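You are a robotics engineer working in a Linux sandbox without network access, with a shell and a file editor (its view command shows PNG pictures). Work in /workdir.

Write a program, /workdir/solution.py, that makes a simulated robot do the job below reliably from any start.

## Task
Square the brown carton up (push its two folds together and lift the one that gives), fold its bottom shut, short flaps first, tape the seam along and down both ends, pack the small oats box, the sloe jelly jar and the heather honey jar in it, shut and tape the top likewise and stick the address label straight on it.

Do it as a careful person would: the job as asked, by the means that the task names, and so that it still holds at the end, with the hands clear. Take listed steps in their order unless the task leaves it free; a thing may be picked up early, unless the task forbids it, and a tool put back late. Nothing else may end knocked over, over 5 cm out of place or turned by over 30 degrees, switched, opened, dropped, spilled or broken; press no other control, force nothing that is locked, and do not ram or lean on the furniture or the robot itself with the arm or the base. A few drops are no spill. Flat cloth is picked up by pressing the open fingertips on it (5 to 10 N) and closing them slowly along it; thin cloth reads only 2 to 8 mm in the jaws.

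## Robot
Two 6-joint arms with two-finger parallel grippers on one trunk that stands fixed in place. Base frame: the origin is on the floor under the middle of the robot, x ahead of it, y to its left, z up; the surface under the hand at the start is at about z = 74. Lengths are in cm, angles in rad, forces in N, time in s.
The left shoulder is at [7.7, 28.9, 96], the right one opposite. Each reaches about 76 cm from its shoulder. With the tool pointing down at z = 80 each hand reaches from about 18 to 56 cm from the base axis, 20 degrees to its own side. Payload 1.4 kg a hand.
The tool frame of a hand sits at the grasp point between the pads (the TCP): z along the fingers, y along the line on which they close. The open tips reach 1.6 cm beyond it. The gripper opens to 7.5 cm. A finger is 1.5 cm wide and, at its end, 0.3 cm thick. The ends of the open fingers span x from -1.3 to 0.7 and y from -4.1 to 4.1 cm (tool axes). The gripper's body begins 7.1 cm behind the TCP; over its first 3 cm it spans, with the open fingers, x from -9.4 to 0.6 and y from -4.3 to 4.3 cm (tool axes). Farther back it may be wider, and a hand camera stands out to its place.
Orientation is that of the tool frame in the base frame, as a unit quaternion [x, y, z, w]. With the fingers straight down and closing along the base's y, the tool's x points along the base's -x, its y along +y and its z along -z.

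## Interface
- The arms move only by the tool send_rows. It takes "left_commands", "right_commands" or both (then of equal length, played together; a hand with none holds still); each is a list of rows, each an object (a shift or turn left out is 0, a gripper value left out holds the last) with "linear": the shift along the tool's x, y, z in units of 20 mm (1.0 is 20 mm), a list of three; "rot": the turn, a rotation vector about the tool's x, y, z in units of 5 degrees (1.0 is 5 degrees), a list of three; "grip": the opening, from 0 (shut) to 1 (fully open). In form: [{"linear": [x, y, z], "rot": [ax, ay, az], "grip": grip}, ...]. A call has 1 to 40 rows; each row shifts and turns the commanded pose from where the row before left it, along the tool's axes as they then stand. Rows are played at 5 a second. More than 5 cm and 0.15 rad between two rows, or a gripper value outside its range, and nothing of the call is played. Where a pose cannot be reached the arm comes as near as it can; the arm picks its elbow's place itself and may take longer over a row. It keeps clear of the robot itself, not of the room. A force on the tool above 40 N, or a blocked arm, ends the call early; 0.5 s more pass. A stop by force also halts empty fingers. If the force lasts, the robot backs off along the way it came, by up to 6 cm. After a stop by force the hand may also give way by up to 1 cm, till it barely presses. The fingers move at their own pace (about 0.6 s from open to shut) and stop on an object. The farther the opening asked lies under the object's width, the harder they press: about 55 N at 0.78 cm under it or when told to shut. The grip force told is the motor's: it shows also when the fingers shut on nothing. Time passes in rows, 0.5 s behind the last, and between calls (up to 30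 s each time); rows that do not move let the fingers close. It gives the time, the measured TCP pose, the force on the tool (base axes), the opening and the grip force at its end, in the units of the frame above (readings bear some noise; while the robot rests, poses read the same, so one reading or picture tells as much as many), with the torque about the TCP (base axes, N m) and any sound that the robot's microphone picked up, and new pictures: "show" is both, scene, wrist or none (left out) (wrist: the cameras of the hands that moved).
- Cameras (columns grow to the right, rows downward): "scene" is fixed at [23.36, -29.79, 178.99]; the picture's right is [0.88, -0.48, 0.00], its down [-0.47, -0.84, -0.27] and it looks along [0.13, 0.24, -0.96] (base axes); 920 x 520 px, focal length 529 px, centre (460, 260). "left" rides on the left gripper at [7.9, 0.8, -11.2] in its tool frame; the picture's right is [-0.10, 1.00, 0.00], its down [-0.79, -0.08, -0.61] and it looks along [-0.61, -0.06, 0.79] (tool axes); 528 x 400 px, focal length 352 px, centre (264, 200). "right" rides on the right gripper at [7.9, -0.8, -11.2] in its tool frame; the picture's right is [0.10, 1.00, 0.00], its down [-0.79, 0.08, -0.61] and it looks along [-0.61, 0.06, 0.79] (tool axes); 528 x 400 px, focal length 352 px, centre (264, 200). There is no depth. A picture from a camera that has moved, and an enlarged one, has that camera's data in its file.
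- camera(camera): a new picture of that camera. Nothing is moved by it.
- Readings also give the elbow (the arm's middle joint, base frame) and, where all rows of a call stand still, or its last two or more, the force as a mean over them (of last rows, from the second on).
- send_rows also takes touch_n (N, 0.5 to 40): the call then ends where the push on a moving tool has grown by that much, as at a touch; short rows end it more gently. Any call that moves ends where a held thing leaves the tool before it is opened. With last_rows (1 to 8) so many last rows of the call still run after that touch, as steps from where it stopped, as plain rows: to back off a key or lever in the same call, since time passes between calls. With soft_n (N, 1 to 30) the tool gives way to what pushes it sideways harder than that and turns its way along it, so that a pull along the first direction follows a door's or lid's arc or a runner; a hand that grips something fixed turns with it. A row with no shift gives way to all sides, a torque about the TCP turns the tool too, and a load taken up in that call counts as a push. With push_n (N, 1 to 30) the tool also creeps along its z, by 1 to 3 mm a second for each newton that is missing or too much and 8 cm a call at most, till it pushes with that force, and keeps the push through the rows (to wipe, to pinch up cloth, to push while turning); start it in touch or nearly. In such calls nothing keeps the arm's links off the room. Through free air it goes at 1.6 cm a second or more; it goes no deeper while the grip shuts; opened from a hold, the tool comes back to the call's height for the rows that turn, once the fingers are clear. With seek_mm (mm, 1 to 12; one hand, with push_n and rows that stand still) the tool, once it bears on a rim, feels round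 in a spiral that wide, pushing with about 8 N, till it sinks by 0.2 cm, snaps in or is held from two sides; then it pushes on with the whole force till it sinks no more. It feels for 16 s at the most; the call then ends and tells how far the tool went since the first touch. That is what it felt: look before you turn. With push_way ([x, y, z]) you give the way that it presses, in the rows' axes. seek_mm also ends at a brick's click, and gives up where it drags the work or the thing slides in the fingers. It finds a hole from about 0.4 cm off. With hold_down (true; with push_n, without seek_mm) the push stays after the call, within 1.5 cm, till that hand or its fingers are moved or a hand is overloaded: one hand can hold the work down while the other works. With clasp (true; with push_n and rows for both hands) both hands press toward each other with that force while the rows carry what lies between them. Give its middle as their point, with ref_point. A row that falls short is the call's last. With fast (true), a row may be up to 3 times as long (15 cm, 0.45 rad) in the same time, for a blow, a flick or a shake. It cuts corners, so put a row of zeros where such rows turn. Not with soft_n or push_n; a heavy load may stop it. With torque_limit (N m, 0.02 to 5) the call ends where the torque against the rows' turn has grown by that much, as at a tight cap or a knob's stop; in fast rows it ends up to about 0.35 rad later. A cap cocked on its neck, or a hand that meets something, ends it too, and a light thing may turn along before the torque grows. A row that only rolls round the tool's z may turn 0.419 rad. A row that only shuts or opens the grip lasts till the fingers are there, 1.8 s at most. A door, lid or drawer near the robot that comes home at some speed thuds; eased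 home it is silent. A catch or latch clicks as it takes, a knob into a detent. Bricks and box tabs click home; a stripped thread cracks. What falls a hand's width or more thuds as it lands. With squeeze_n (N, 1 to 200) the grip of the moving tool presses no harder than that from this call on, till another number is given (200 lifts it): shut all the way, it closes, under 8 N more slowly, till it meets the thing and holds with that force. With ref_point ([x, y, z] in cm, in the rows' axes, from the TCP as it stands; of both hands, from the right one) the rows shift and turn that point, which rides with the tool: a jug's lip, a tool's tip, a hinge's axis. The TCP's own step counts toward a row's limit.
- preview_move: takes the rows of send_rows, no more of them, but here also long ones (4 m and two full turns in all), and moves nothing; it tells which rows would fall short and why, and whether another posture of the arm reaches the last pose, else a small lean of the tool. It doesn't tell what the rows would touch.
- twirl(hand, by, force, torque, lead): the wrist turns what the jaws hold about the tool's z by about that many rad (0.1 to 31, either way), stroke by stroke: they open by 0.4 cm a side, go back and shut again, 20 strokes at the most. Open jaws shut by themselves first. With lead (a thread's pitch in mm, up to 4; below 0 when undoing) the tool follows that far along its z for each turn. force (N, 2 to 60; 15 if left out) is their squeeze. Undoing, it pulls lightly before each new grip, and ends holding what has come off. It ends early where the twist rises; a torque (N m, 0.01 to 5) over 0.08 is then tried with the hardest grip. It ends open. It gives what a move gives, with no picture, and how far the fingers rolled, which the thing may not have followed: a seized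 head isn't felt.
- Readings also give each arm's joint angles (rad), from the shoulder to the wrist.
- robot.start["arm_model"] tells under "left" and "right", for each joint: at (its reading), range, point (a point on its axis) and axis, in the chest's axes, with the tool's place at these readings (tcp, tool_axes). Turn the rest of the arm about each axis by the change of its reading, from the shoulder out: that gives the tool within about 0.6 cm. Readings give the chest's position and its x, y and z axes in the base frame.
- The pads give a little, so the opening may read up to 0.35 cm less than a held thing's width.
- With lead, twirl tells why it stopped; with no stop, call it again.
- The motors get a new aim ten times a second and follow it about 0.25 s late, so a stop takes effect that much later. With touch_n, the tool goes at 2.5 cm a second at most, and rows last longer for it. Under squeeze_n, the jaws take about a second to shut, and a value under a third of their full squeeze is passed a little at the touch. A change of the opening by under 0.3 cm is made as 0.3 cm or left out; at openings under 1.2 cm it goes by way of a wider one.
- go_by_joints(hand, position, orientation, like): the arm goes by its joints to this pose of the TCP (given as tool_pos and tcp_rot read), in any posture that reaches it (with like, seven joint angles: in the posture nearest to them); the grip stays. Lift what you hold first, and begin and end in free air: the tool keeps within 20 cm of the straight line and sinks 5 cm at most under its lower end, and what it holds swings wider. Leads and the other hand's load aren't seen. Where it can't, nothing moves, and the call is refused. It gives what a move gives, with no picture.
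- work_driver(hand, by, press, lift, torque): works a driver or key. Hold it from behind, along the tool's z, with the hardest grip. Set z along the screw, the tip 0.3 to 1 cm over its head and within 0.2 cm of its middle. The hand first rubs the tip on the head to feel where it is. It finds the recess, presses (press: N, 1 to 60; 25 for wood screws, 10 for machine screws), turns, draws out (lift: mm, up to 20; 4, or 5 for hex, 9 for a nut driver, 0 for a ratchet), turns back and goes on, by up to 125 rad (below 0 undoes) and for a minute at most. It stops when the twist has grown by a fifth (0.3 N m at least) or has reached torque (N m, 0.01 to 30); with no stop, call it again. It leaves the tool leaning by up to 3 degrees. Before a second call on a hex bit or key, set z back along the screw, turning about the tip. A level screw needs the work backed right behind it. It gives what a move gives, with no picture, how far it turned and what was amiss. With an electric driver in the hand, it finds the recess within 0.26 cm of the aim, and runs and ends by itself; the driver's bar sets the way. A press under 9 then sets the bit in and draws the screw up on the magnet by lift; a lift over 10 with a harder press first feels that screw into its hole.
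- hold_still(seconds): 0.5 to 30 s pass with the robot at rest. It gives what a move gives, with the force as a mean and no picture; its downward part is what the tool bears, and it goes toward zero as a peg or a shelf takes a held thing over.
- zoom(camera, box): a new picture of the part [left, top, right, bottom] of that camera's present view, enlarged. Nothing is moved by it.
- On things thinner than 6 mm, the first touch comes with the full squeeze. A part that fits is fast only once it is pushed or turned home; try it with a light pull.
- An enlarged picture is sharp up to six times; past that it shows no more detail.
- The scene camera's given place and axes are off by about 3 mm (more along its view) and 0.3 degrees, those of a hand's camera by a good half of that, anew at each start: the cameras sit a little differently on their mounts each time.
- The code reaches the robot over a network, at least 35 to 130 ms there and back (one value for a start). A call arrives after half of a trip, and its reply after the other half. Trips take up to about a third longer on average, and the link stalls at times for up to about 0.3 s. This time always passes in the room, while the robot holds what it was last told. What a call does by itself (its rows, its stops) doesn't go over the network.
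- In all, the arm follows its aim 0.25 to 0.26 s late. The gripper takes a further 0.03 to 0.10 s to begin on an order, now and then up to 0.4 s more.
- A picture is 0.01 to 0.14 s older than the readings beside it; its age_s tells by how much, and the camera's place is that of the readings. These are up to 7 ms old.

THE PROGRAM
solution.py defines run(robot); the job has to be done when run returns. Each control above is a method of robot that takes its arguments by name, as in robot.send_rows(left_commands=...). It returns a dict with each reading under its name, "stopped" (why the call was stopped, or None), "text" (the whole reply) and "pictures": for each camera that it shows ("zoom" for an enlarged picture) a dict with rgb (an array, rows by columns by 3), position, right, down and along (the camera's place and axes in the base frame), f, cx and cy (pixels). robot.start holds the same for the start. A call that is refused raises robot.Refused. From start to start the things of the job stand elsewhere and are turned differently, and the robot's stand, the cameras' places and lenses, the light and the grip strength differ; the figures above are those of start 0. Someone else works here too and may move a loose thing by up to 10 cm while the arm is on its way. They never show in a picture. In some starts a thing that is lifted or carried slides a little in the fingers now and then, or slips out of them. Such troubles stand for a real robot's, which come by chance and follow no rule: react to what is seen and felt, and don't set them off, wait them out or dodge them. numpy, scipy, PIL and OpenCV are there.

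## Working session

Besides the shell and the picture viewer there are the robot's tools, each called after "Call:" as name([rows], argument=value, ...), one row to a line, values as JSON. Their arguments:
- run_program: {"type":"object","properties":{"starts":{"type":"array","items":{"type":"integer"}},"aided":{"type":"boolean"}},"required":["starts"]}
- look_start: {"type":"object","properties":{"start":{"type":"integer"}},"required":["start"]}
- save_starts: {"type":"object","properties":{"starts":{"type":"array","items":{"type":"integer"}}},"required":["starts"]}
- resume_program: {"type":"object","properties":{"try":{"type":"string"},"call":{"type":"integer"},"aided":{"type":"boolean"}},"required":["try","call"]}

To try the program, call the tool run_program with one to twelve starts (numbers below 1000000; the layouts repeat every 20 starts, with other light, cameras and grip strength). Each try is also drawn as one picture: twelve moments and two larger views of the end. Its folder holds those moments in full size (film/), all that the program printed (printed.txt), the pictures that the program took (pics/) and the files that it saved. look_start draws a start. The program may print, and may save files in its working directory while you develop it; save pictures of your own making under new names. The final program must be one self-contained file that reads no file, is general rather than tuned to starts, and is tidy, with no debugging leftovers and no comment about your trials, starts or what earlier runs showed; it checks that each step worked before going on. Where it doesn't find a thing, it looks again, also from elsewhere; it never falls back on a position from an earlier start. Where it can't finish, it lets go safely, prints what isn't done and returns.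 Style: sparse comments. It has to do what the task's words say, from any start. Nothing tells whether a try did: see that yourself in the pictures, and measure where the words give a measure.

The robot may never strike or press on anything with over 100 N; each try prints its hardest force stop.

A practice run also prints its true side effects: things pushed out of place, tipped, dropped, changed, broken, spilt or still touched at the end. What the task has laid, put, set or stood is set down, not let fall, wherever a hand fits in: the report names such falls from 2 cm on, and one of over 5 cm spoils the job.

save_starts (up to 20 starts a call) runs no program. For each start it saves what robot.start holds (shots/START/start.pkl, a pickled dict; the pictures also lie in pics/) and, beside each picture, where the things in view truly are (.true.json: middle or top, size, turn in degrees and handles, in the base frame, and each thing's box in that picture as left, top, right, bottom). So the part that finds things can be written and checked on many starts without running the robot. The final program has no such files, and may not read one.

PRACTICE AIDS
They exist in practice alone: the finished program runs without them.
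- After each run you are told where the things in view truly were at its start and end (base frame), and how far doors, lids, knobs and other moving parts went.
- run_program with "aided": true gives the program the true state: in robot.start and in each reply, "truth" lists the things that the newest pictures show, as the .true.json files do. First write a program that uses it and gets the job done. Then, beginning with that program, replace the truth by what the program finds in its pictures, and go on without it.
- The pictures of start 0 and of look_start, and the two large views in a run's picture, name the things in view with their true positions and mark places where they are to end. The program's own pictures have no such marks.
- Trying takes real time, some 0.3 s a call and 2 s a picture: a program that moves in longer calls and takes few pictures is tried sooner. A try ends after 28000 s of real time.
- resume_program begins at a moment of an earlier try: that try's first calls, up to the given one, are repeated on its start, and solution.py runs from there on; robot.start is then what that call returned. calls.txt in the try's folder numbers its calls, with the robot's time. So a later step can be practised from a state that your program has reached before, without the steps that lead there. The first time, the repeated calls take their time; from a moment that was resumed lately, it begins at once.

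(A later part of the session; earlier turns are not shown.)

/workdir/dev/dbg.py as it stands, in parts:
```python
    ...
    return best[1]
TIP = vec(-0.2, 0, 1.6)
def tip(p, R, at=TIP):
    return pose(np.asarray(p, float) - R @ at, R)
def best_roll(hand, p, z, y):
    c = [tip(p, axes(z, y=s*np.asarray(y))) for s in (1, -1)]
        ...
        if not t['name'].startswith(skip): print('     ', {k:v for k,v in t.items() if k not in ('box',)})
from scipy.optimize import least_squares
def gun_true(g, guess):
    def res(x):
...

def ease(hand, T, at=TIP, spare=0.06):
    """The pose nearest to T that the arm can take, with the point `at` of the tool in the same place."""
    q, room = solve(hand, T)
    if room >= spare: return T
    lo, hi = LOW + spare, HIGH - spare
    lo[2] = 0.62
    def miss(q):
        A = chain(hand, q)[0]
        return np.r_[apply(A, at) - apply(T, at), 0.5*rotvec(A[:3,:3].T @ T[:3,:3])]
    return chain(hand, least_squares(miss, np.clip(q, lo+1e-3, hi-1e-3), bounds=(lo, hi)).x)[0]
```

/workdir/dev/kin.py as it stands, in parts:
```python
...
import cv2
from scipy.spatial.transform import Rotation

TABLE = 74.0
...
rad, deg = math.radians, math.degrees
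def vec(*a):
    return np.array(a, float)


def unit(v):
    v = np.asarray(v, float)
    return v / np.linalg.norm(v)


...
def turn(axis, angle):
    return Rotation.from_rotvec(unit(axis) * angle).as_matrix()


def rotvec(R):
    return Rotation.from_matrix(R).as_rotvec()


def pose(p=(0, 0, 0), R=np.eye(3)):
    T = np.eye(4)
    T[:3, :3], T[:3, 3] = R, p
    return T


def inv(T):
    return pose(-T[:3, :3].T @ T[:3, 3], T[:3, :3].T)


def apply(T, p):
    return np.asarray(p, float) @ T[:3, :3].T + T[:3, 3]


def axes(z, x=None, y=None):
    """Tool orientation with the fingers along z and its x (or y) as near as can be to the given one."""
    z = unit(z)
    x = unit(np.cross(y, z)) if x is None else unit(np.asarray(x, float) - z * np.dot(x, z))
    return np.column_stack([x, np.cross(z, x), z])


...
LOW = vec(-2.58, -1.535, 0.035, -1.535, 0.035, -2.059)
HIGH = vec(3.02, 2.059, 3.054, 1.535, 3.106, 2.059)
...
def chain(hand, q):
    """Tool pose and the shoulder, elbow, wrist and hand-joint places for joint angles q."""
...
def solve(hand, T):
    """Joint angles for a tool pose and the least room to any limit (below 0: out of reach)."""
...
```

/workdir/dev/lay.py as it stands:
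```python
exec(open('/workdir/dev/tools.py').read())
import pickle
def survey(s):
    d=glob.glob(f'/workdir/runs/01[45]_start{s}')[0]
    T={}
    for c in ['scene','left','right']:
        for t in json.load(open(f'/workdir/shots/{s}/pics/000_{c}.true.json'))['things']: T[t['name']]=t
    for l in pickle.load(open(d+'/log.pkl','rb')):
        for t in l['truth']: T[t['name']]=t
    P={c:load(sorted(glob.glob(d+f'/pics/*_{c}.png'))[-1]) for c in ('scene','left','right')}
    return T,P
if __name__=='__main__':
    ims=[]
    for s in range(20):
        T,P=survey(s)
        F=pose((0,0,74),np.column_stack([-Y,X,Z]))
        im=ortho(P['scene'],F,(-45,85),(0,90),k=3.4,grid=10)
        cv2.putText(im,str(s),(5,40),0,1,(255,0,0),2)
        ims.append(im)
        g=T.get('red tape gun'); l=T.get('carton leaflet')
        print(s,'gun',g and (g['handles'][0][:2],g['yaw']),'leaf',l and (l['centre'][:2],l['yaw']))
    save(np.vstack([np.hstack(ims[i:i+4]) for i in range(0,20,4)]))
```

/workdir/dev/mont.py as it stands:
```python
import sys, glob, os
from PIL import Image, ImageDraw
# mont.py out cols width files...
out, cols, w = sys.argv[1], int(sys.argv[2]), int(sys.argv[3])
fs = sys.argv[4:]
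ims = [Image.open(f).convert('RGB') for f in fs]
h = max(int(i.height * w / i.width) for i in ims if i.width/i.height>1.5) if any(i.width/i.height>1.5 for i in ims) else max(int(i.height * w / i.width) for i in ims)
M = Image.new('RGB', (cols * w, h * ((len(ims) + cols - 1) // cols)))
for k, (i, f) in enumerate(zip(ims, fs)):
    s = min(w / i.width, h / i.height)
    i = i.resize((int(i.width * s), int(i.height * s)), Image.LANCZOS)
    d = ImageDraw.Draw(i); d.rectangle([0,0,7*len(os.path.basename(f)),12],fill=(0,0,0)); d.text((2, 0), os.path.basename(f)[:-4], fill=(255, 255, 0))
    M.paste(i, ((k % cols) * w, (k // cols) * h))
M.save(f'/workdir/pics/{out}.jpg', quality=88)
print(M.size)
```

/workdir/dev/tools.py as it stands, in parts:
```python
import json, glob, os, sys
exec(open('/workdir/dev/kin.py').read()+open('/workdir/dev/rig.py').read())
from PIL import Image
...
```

Call:
run_program(starts=[7], aided=true)

```text
start 7: the program ran to its end; ended at 32 s after 20 calls; force stops 1, the hardest at 41 N; side effects: none; picture: runs/034_start7/film.png
truly, at the start (base frame, cm): brown carton middle [38.3, -16.7, 74.2], turned -110.0 degrees; small oats box middle [46.3, 27.3, 75.8], turned 80.0 degrees; brown carton inside top [34.1, -15.2, 81.8], turned -110.0 degrees; sloe jelly jar middle [28.2, 15.1, 77.1], turned -118.0 degrees; heather honey jar middle [23.0, 27.1, 77.1], turned 69.0 degrees; address label middle [45.1, 9.6, 81.5], turned -124.0 degrees; brown carton left bottom flap middle [31.5, -10.5, 74.8], turned to 0.0 degrees (shut 90.0, open 0.0); brown carton front bottom flap middle [29.9, -13.7, 74.2], turned to 0.0 degrees (shut 90.0, open 0.0); brown carton left wall middle [39.5, -13.4, 74.8], turned to 2.0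 degrees (shut 90.0, open 0.0); label feeder middle [47.3, 8.1, 77.7], turned -124.0 degrees; brown carton back bottom flap middle [24.8, -27.8, 75.1], turned to 0.0 degrees (shut 90.0, open 0.0); brown carton back wall middle [33.2, -30.8, 75.1], turned to 178.0 degrees (shut 90.0, open 0.0); brown carton left top flap middle [47.5, -16.3, 74.8], turned to 0.0 degrees (shut 90.0, open 0.0); brown carton front top flap middle [46.6, -19.7, 74.2], turned to 0.0 degrees (shut 90.0, open 0.0); brown carton back top flap middle [41.6, -33.8, 75.1], turned to 0.0 degrees (shut 90.0, open 0.0)
truly, at the end (base frame, cm): brown carton middle [35.8, -2.6, 74.2], turned -105.0 degrees; small oats box middle [46.3, 27.3, 75.8], turned 80.0 degrees; brown carton inside top [31.5, -1.4, 81.8], turned -105.0 degrees; sloe jelly jar middle [28.2, 15.1, 77.1], turned -118.0 degrees; heather honey jar middle [23.0, 27.1, 77.1], turned 69.0 degrees; address label middle [46.3, 12.5, 81.5], turned -109.0 degrees; brown carton left bottom flap middle [28.5, 3.0, 74.8], turned to 0.0 degrees (shut 90.0, open 0.0); brown carton left wall middle [36.7, 0.8, 74.8], turned to 2.0 degrees (shut 90.0, open 0.0); brown carton front bottom flap middle [27.2, -0.3, 74.2], turned to 0.1 degrees (shut 90.0, open 0.0); label feeder middle [48.8, 11.7, 77.7], turned -109.0 degrees; brown carton left top flap middle [44.9, -1.4, 74.8], turned to 0.0 degrees (shut 90.0, open 0.0); brown carton right top flap middle [39.2, -22.7, 74.4], turned to -0.0 degrees (shut 90.0, open 0.0); red tape gun middle [43.5, -52.5, 76.9], turned 24.0 degrees; brown carton front top flap middle [44.4, -4.9, 74.2], turned to 0.3 degrees (shut 90.0, open 0.0); brown carton back top flap middle [40.5, -19.4, 75.1], turned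 to 0.0 degrees (shut 90.0, open 0.0); brown carton back wall middle [31.9, -17.1, 75.1], turned to 178.0 degrees (shut 90.0, open 0.0)
truly, parts that move: brown carton left bottom flap turns from 90 (shut) to 0 (open) degrees: 0 at the start, 0 to 0 on the way, 0 at the end; brown carton front bottom flap turns from 90 (shut) to 0 (open) degrees: 0 at the start, 0 to 0.1 on the way, 0.1 at the end; brown carton left wall turns from 90 (shut) to 0 (open) degrees: 2 at the start, 2 to 2 on the way, 2 at the end; brown carton back bottom flap turns from 90 (shut) to 0 (open) degrees: 0 at the start, 0 to 0 on the way, 0 at the end; brown carton back wall turns from 90 (shut) to 0 (open) degrees: 178 at the start, 178 to 178 on the way, 178 at the end; brown carton left top flap turns from 90 (shut) to 0 (open) degrees: 0 at the start, 0 to 0 on the way, 0 at the end; brown carton front top flap turns from 90 (shut) to 0 (open) degrees: 0 at the start, 0 to 0.3 on the way, 0.3 at the end; brown carton back top flap turns from 90 (shut) to 0 (open) degrees: 0 at the start, 0 to 0 on the way, 0 at the end
[5.0] press | l [ 39.5 -11.7  76.5] e[ 0.7 -1.   2.9] r3.4 F[ 1 -1  5] w0.00 | r [ 31.1 -34.6  76.7] e[ 0.3 -0.   0.9] r0.7 F[ 0 -2  8] w0.00
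[8.7] dragged | l [35.9 -8.  76.3] e[ 1.  -2.3  2.3] r6.3 F[ 2 -3  5] w0.00 | r [ 40.3 -31.9  76.9] e[-2.5 -1.5  1.6] r6.3 F[-3 -3  8] w0.00
   carton o[ 38.3 -20.3  74.6] yaw-80 c[ 0.98  0.18 -0.  ] th2.0 cost0.01 fB=0 kB=0 lB=0 fT=0 kT=0 lT=0
   ! stop at 13.8 stopped in row 6 (left hand): the force on the tool passed its limit at 41 N (the readings are from after the stop); the commanded pose is now the measured one 
h 0.48043432006379305
[22.6] 9 | l [36.4 -5.7 83.1] e[-0.2  0.8 -2.1] r3.9 F[-1  2  0] w0.00 | r [ 33.5 -24.6  78.8] e[-0.1 -0.4 -0. ] r1.0 F[ 1 -1  1] w0.00 // stops so far: 1, the hardest at 41 N
   carton o[33.8 -9.8 74.6] yaw-105 c[ 0.97 -0.26 -0.  ] th2.0 cost0.01 fB=0 kB=0 lB=0 fT=0 kT=0 lT=0
[27.8] open | l [34.8 -0.9 78.2] e[ 0.6 -1.3  0.7] r4.4 F[ 0 -4  1] w0.05 | r [ 37.  -18.1  89.1] e[ 0.1 -0.2 -0.2] r0.8 F[ 2  0 -1] w0.00 // stops so far: 1, the hardest at 41 N
   carton o[33.8 -9.8 74.6] yaw-105 c[ 0.97 -0.26 -0.  ] th2.0 cost0.01 fB=0 kB=0 lB=0 fT=0 kT=0 lT=0
   carton o[33.8 -9.8 74.6] yaw-105 c[ 0.97 -0.26 -0.  ] th2.0 cost0.01 fB=0 kB=0 lB=0 fT=0 kT=0 lT=0
-- ck lying call 20
```

```bash
cd /workdir/dev; R=$(ls -d ../runs/034*); ls $R/film; python3 mont.py z 3 520 $(ls $R/film/*.png | sed -n 3,8p)
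```

```text
00_0s.png
01_9s.png
02_10s.png
03_10s.png
04_16s.png
05_23s.png
06_23s.png
07_28s.png
08_28s.png
09_28s.png
10_32s.png
11_32s.png
(1560, 650)
```

View /workdir/pics/z.jpg

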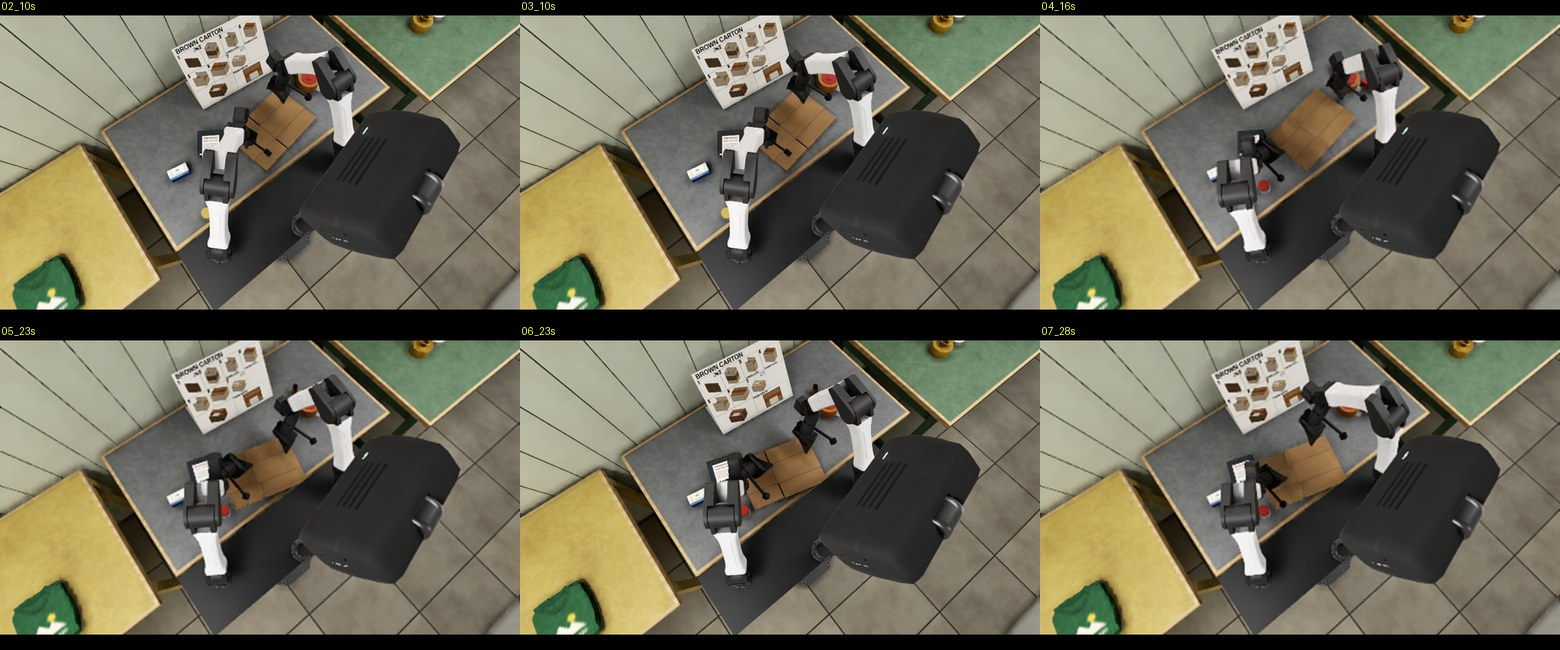

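```bash
cd /workdir/dev; python3 - <<'E'
exec(open('lay.py').read().split("if __name__")[0])
T,P=survey(18)
for k in ('carton leaflet','label feeder','address label','red tape gun','small oats box','sloe jelly jar'): print({a:b for a,b in T[k].items() if a!='box'})
for s in (1,2,4,5,10,13): print(s,{a:b for a,b in survey(s)[0]['carton leaflet'].items() if a not in('box','name')})
E
cat e4.py | head -70
```

```text
{'name': 'carton leaflet', 'centre': [68.9, -29.4, 87.3], 'size': [42.0, 19.3, 26.5], 'yaw': -89.0, 'tilt': 0, 'foot_top_z': [74.0, 100.5]}
{'name': 'label feeder', 'centre': [53.9, 18.5, 77.7], 'size': [12.0, 11.8, 7.5], 'yaw': -62.0, 'tilt': 0, 'foot_top_z': [74.0, 81.5]}
{'name': 'address label', 'centre': [51.6, 17.3, 81.5], 'size': [7.6, 11.4, 0.0], 'yaw': -62.0, 'tilt': 0, 'foot_top_z': [81.4, 81.6]}
{'name': 'red tape gun', 'centre': [40.3, -56.8, 76.9], 'size': [30.7, 12.5, 5.8], 'yaw': 19.0, 'tilt': 0, 'foot_top_z': [74.0, 79.8], 'handles': [[32.1, -61.5, 76.9]]}
{'name': 'small oats box', 'centre': [36.4, 14.4, 75.8], 'size': [9.0, 5.0, 3.6], 'yaw': -87.0, 'tilt': 0, 'foot_top_z': [74.0, 77.6]}
{'name': 'sloe jelly jar', 'centre': [28.1, 10.5, 77.1], 'size': [5.2, 5.2, 6.2], 'yaw': -88.0, 'tilt': 0, 'foot_top_z': [74.0, 80.2]}
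1 {'centre': [71.9, -32.1, 87.3], 'size': [42.0, 19.3, 26.5], 'yaw': -77.0, 'tilt': 0, 'foot_top_z': [74.0, 100.5]}
2 {'centre': [67.3, -13.8, 87.3], 'size': [42.0, 19.3, 26.5], 'yaw': -94.0, 'tilt': 0, 'foot_top_z': [74.0, 100.5]}
4 {'centre': [67.5, -23.6, 87.3], 'size': [42.0, 19.3, 26.5], 'yaw': -76.0, 'tilt': 0, 'foot_top_z': [74.0, 100.5]}
5 {'centre': [63.5, -31.6, 87.3], 'size': [42.0, 19.3, 26.5], 'yaw': -90.0, 'tilt': 0, 'foot_top_z': [74.0, 100.5]}
10 {'centre': [63.1, -34.4, 87.3], 'size': [42.0, 19.3, 26.5], 'yaw': -92.0, 'tilt': 0, 'foot_top_z': [74.0, 100.5]}
13 {'centre': [74.1, -27.2, 87.3], 'size': [42.0, 19.3, 26.5], 'yaw': -85.0, 'tilt': 0, 'foot_top_z': [74.0, 100.5]}

ROLLER=vec(22.9,-3.35,0)
def gun_at(P,t,psi):
    u=-Z*math.cos(psi)-t*math.sin(psi); v=-t*math.cos(psi)+Z*math.sin(psi)
    R=np.column_stack([u,v,np.cross(u,v)])
    return pose(P-R@ROLLER,R)
def run(robot):
    rig, st = begin(robot)
    if st is None: st = pickle.load(open('/workdir/runs/011_start13/ck_up.pkl','rb'))['state']
    c,e,n,G,P,t = st
    G = [G]
    def aim(P, psi, F=0*Z, lean=0):
        g = gun_at(P,t,rad(psi)); g = pose(P)@pose(R=turn(t,rad(lean)))@pose(-P)@g
        return burdened('right', g@G[0], [(apply(inv(G[0]),vec(11,1,0)), -5*Z), (apply(inv(G[0]),ROLLER), F)])
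    def look(tag, cam='left', fix=False):
        show(rig, tag, ('right',)); rig.picture(cam)
        if QUIET: return
        g = thing(rig,'red tape gun'); T = gun_true(g, rig.at('right')@inv(G[0]))
        print('      roller', apply(T,ROLLER), 'tilt', g['tilt'], 'psi %.0f' % deg(math.atan2(-T[:3,0]@t, -T[2,0])), 'yaw err %.0f' % deg(T[:3,2]@t), [x['name'] for x in rig._truth if 'tape' in x['name'] and 'gun' not in x['name']])
        if fix: G[0] = inv(T)@rig.at('right')
    P = c + 22*e + 1*n + 2.5*Z
    rig.swing(left=view_pose('left', P-6*e+1*Z, [vec(0.0,-1,-0.5),vec(-0.3,-1,-0.5)], (46,44), row=60), right=aim(P+4*Z, 20))
    look('above', fix=True)
    for psi, dn in ((60,2), (-33,2), (40,8.5)):
        P = c + 23*e + dn*n + 2.4*Z
        rig.go('right', [aim(P+3*Z,psi), aim(P+0.5*Z,psi)], speed=10)
        rig.go('right', aim(P,psi,13*Z), speed=4, rest=5); look('press %d'%psi)
        rig.go('right', aim(P+9*t,psi,13*Z), speed=4); look('drag')
        rig.go('right', aim(P+10*t+5*Z,psi), speed=4); look('up')
```

```bash
cd /workdir/dev; grep -h "^\[\|carton o\|^h " ../runs/029_start18/printed.txt | cut -c1-200; grep -h "^\[\|carton o\|^h " ../runs/028_start18/printed.txt | cut -c1-200 | head -5; ls ../runs | tr '\n' ' '
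```

```text
h 0.40981228677492254
[12.6] 9 | l [35.4 -1.  75.7] e[ 0.3  6.5 -4.5] r17.6 F[-1 25  6] w0.00 | r [ 35.6 -37.4  77.6] e[  3.9 -11.7  -1.5] r29.8 F[  0 -26   2] w0.00
   carton o[ 35.6 -19.5  75.5] yaw-88 c[1.   0.03 0.  ] th8.5 cost0.01 fB=0 kB=0 lB=0 fT=0 kT=-0 lT=0
[17.3] open | l [35.4 -0.1 75.3] e[ 0.7 -0.6  2.1] r4.2 F[-1  3  7] w0.00 | r [ 35.5 -20.4  88.8] e[ 0.  -1.6 -0.6] r3.1 F[ 2 -6  3] w0.00
   carton o[34.6 -9.4 83.3] yaw-91 c[ 1.   -0.01  0.02] th101.1 cost0.03 fB=0 lB=0 rB=-0 fT=0 kT=0 lT=3 rT=-0
   carton o[ 34.6 -14.6  79.2] yaw-89 c[1.   0.02 0.  ] th40.3 cost0.02 fB=0 kB=0 lB=0 rB=-0 fT=0 kT=0 lT=1
   carton o[ 34.7 -15.   78.5] yaw-89 c[ 1.    0.01 -0.  ] th33.9 cost0.01 fB=0 kB=0 lB=0 rB=-0 fT=0 kT=0 lT=1
   carton o[ 34.7 -15.   78.5] yaw-89 c[ 1.    0.01 -0.  ] th33.9 cost0.01 fB=0 kB=0 lB=0 rB=-0 fT=0 kT=0 lT=1
   carton o[ 34.7 -15.   78.5] yaw-89 c[ 1.    0.01 -0.  ] th33.9 cost0.01 fB=0 kB=0 lB=0 rB=-0 fT=0 kT=0 lT=1
[37.3] down | r [ 41.1 -24.1  95.3] e[-0.2 -0.1  0. ] r0.6 F[-2 -1 -1] w0.00
   carton o[ 34.7 -15.   78.5] yaw-89 c[ 1.    0.01 -0.  ] th33.9 cost0.01 fB=0 kB=0 lB=0 rB=-0 fT=0 kT=0 lT=1
   carton o[ 34.7 -15.   78.5] yaw-89 c[ 1.    0.01 -0.  ] th33.9 cost0.01 fB=0 kB=0 lB=0 rB=-0 fT=0 kT=0 lT=1
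002_start8 003_start8 004_start11 005_start13 006_start13 007_start0 008_start0 009_start0 010_start0 011_start13 012_start13 013_start13 014_start0 014_start1 014_start2 014_start3 014_start4 014_start5 014_start6 014_start7 014_start8 014_start9 015_start10 015_start11 015_start12 015_start13 015_start14 015_start15 015_start16 015_start17 015_start18 015_start19 016_start0 017_start0 018_start0 019_start0 020_start0 021_start0 022_start0 023_start0 024_start0 025_start13 026_start18 027_start18 028_start18 029_start18 030_start18 031_start18 032_start18 033_start18 034_start7 
```

```bash
cd /workdir/dev; cat > body.py <<'E'


TIP = vec(-0.2, 0, 1.6)
STIFF = vec(80, 80, 80, 10, 10, 10)


def tip(p, R, at=TIP):
    """Tool pose that has its point `at` on p."""
    return pose(np.asarray(p, float) - R @ at, R)


def ease(hand, T, at=TIP, spare=0.06):
    """The pose nearest to T that the arm can take, with the tool's point `at` left in place."""
    q, room = solve(hand, T)
    if room >= spare:
        return T
    low, high = LOW + spare, HIGH - spare
    low[2] = 0.62

    def miss(q):
        A = chain(hand, q)[0]
        return np.r_[apply(A, at) - apply(T, at), 0.5 * rotvec(A[:3, :3].T @ T[:3, :3])]
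    return chain(hand, least_squares(miss, np.clip(q, low + 1e-3, high - 1e-3), bounds=(low, high)).x)[0]


def pushing(hand, T, *loads):
    """The aim that brings the soft arm to T while it exerts these (force, tool point) loads."""
    q = solve(hand, T)[0]
    here, near = chain(hand, q)[0], [chain(hand, q + 1e-4 * d)[0] for d in np.eye(6)]
    torque = np.zeros(6)
    for load in loads:
        force, at = load if isinstance(load, tuple) else (load, TIP)
        torque += [(apply(N, at) - apply(here, at)) @ force / 1e-2 for N in near]
    return chain(hand, q + torque / STIFF)[0]


# ---------------------------------------------------------------- room to move

FINGER = vec((-0.3, 0.15, 1.2, 0.4), (-0.3, 0.3, 0.0, 0.6), (-1.8, 0.3, -0.4, 0.6), (-0.2, 0.6, -1.8, 0.8), (-2.2, 0.6, -2.2, 0.8),
             (-4.2, 0.7, -2.4, 0.8), (-0.6, 1.2, -4.0, 1.2), (-3.4, 1.2, -4.4, 1.2), (-6.2, 1.2, -4.2, 1.2),
             (-0.9, 1.6, -6.0, 1.6), (-4.4, 1.6, -6.0, 1.6), (-7.9, 1.6, -6.0, 1.6))
PALM = vec(*[(x, y, -7.9, 1.3) for x in (-8.4, -4.4, -0.4) for y in (-3.3, 0, 3.3)],
           *[(-4.4, 0, z, 3.0) for z in (-10.5, -13.5, -16.7)], (1.5, 0, -12.5, 1.5), (5, 0, -13, 1.5), (8.6, 0, -12.1, 2.2))
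TIPS, LINKS = 10, 7


def balls(hand, T, opening=0.0, load=(), joints=None):
    """Rows of centre and radius: the fingertips first, then the hand, what it holds, and the forearm."""
    one = FINGER + vec(0, opening / 2, 0, 0)
    local = np.vstack([np.stack([one, one * vec(1, -1, 1, 1)], 1).reshape(-1, 4), PALM, np.reshape(load, (-1, 4))])
    _, elbow, wrist, joint = joints or chain(hand, solve(hand, T)[0])[1]
    arm = np.vstack([(wrist + joint) / 2, wrist + np.linspace(0, 1, LINKS - 1)[:, None] * (elbow - wrist)])
    return np.column_stack([np.vstack([apply(T, local[:, :3]), arm]), np.r_[local[:, 3], [3.6] * LINKS]])


def block(T, size, rounding=0.0):
    return inv(T), np.asarray(size, float) / 2 - rounding, rounding


def clearance(cloud, blocks):
    least = 99.0
    for back, half, rounding in blocks:
        d = np.abs(apply(back, cloud[:, :3])) - half
        least = min(least, (np.linalg.norm(np.maximum(d, 0), axis=1) + np.minimum(d.max(1), 0) - cloud[:, 3]).min() - rounding)
    return least


def apart(one, other):
    return (np.linalg.norm(one[:, None, :3] - other[:, :3], axis=2) - one[:, None, 3] - other[:, 3]).min()


STAND = block(pose((-4, 0, 55.4)), (40, 80, 60))


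def margin(hand, T, blocks=(), opening=0.0, load=(), worked=(), other=None):
    """Least room in cm to the joints' ends, the robot, the table and the blocks; the fingertips may touch `worked`."""
    q, room = solve(hand, T)
    if room < -0.02:
        return 30 * room
    joints = chain(hand, q)[1]
    cloud = balls(hand, T, opening, load, joints)
    upper = np.column_stack([np.linspace(joints[0], joints[1], 8), [4.1] * 8])
    return min(30 * room, clearance(cloud, [STAND, *blocks]), apart(cloud[:-5], upper),
               1.0 + (cloud[TIPS:, 2] - cloud[TIPS:, 3]).min() - TABLE, 1.0 + clearance(cloud[TIPS:], worked),
               99 if other is None else apart(cloud, other))


# ---------------------------------------------------------------- the carton

LONG, SHORT, BOARD, FLAP = 11.0, 7.5, 0.35, 7.5
HINGE = {"front": 5.08, "back": 5.08, "left": 4.62, "right": 4.62}


class Carton:
    """Its frame has x along the front wall, y from there inward and z toward the end that is worked on."""

    def __init__(self, T, angle=math.pi / 2, flaps=None, lower=None):
        self.T, self.angle = T, angle
        self.flaps = dict(flaps or dict.fromkeys(HINGE, 0.0))
        self.lower = dict(lower or dict.fromkeys(HINGE, 0.0))
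        self.a, self.b, self.u, self.o = T[:3].T

    def but(self, T=None, angle=None, **flaps):
        return Carton(self.T if T is None else T, self.angle if angle is None else angle, {**self.flaps, **flaps}, self.lower)

    def wall(self, name):
        """Middle of the wall's inner face, the way along it, its inward normal and half its length."""
        s = self.a * math.cos(self.angle) + self.b * math.sin(self.angle)
        m = np.cross(s, self.u)
        return {"front": (self.o - SHORT * s, self.a, self.b, LONG), "back": (self.o + SHORT * s, self.a, -self.b, LONG),
                "left": (self.o - LONG * self.a, s, m, SHORT), "right": (self.o + LONG * self.a, s, -m, SHORT)}[name]

    def panels(self):
        """Frame (x along, y toward the free edge, z outward) and size of each wall and flap."""
        found = {}
        for name, h in HINGE.items():
            middle, along, inward, half = self.wall(name)
            parts = {name: (middle, self.u, -inward, 2 * h)}
            for key, up, f in ((name + " flap", self.u, self.flaps[name]), (name + " lower", -self.u, self.lower[name])):
                way = up * math.cos(f) + inward * math.sin(f)
                parts[key] = middle + h * up + FLAP / 2 * way, way, up * math.sin(f) - inward * math.cos(f), FLAP
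            for key, (p, way, out, width) in parts.items():
                found[key] = pose(p + BOARD / 2 * out, np.column_stack([along, way, out])), vec(2 * half, width, BOARD)
        return found

    def blocks(self, *skip):
        return [block(*panel) for name, panel in self.panels().items() if name not in skip]

    def cloud(self):
        grid = vec(*[(x, y, 0) for x in np.linspace(-0.5, 0.5, 6) for y in (-0.5, 0, 0.5)])
        points = np.vstack([apply(T, grid * size) for T, size in self.panels().values()])
        return np.column_stack([points, np.full(len(points), 0.2)])


def level(way):
    way = unit(np.asarray(way) * [1, 1, 0])
    return way, np.cross(Z, way)


def heading(angle):
    return vec(math.cos(angle), math.sin(angle), 0)


def azimuth(way):
    return math.atan2(way[1], way[0])


def lying(front, yaw, angle):
    """The carton on its front wall, whose middle is over this spot, with its bottom toward the robot."""
    a, n = level(heading(yaw))
    o = vec(front[0], front[1], TABLE + BOARD) + SHORT * (a * math.cos(angle) + Z * math.sin(angle))
    return Carton(pose(o, np.column_stack([a, Z, -n])), angle)


def standing(spot, yaw, height, angle=math.pi / 2):
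    return Carton(pose((spot[0], spot[1], TABLE + height), turn(Z, yaw)), angle)
E
python3 - <<'E'
import re
s=open('/workdir/dev/dbg.py').read()
s=s[:s.index('\ndef ease(')]
s=s.replace('''TIP = vec(-0.2, 0, 1.6)
def tip(p, R, at=TIP):
    return pose(np.asarray(p, float) - R @ at, R)
''','').replace('from scipy.optimize import least_squares\n','')
open('/workdir/dev/dbg.py','w').write(s)
k=open('/workdir/dev/kin.py').read()
k=k.replace('from scipy.spatial','from scipy.optimize import least_squares\nfrom scipy.spatial',1)
open('/workdir/dev/kin.py','w').write(k)
E
python3 - <<'E'
exec(open('/workdir/dev/kin.py').read()+open('/workdir/dev/body.py').read())
import time
T=pose((40,-20,85),axes(-Z,x=-X)); C=lying((40,-10),rad(-80),0.6); B=C.blocks()
for f in (lambda:solve('right',T),lambda:chain('right',np.ones(6)),lambda:balls('right',T),lambda:margin('right',T,B[:6]),lambda:C.cloud(),lambda:pushing('right',T,Z)):
    t=time.time(); [f() for _ in range(200)]; print((time.time()-t)/200*1e3,'ms')
E
```

```text
0.05892038345336914 ms
0.10211944580078125 ms
0.20989775657653809 ms
0.396956205368042 ms
0.34328222274780273 ms
0.9042704105377197 ms
```

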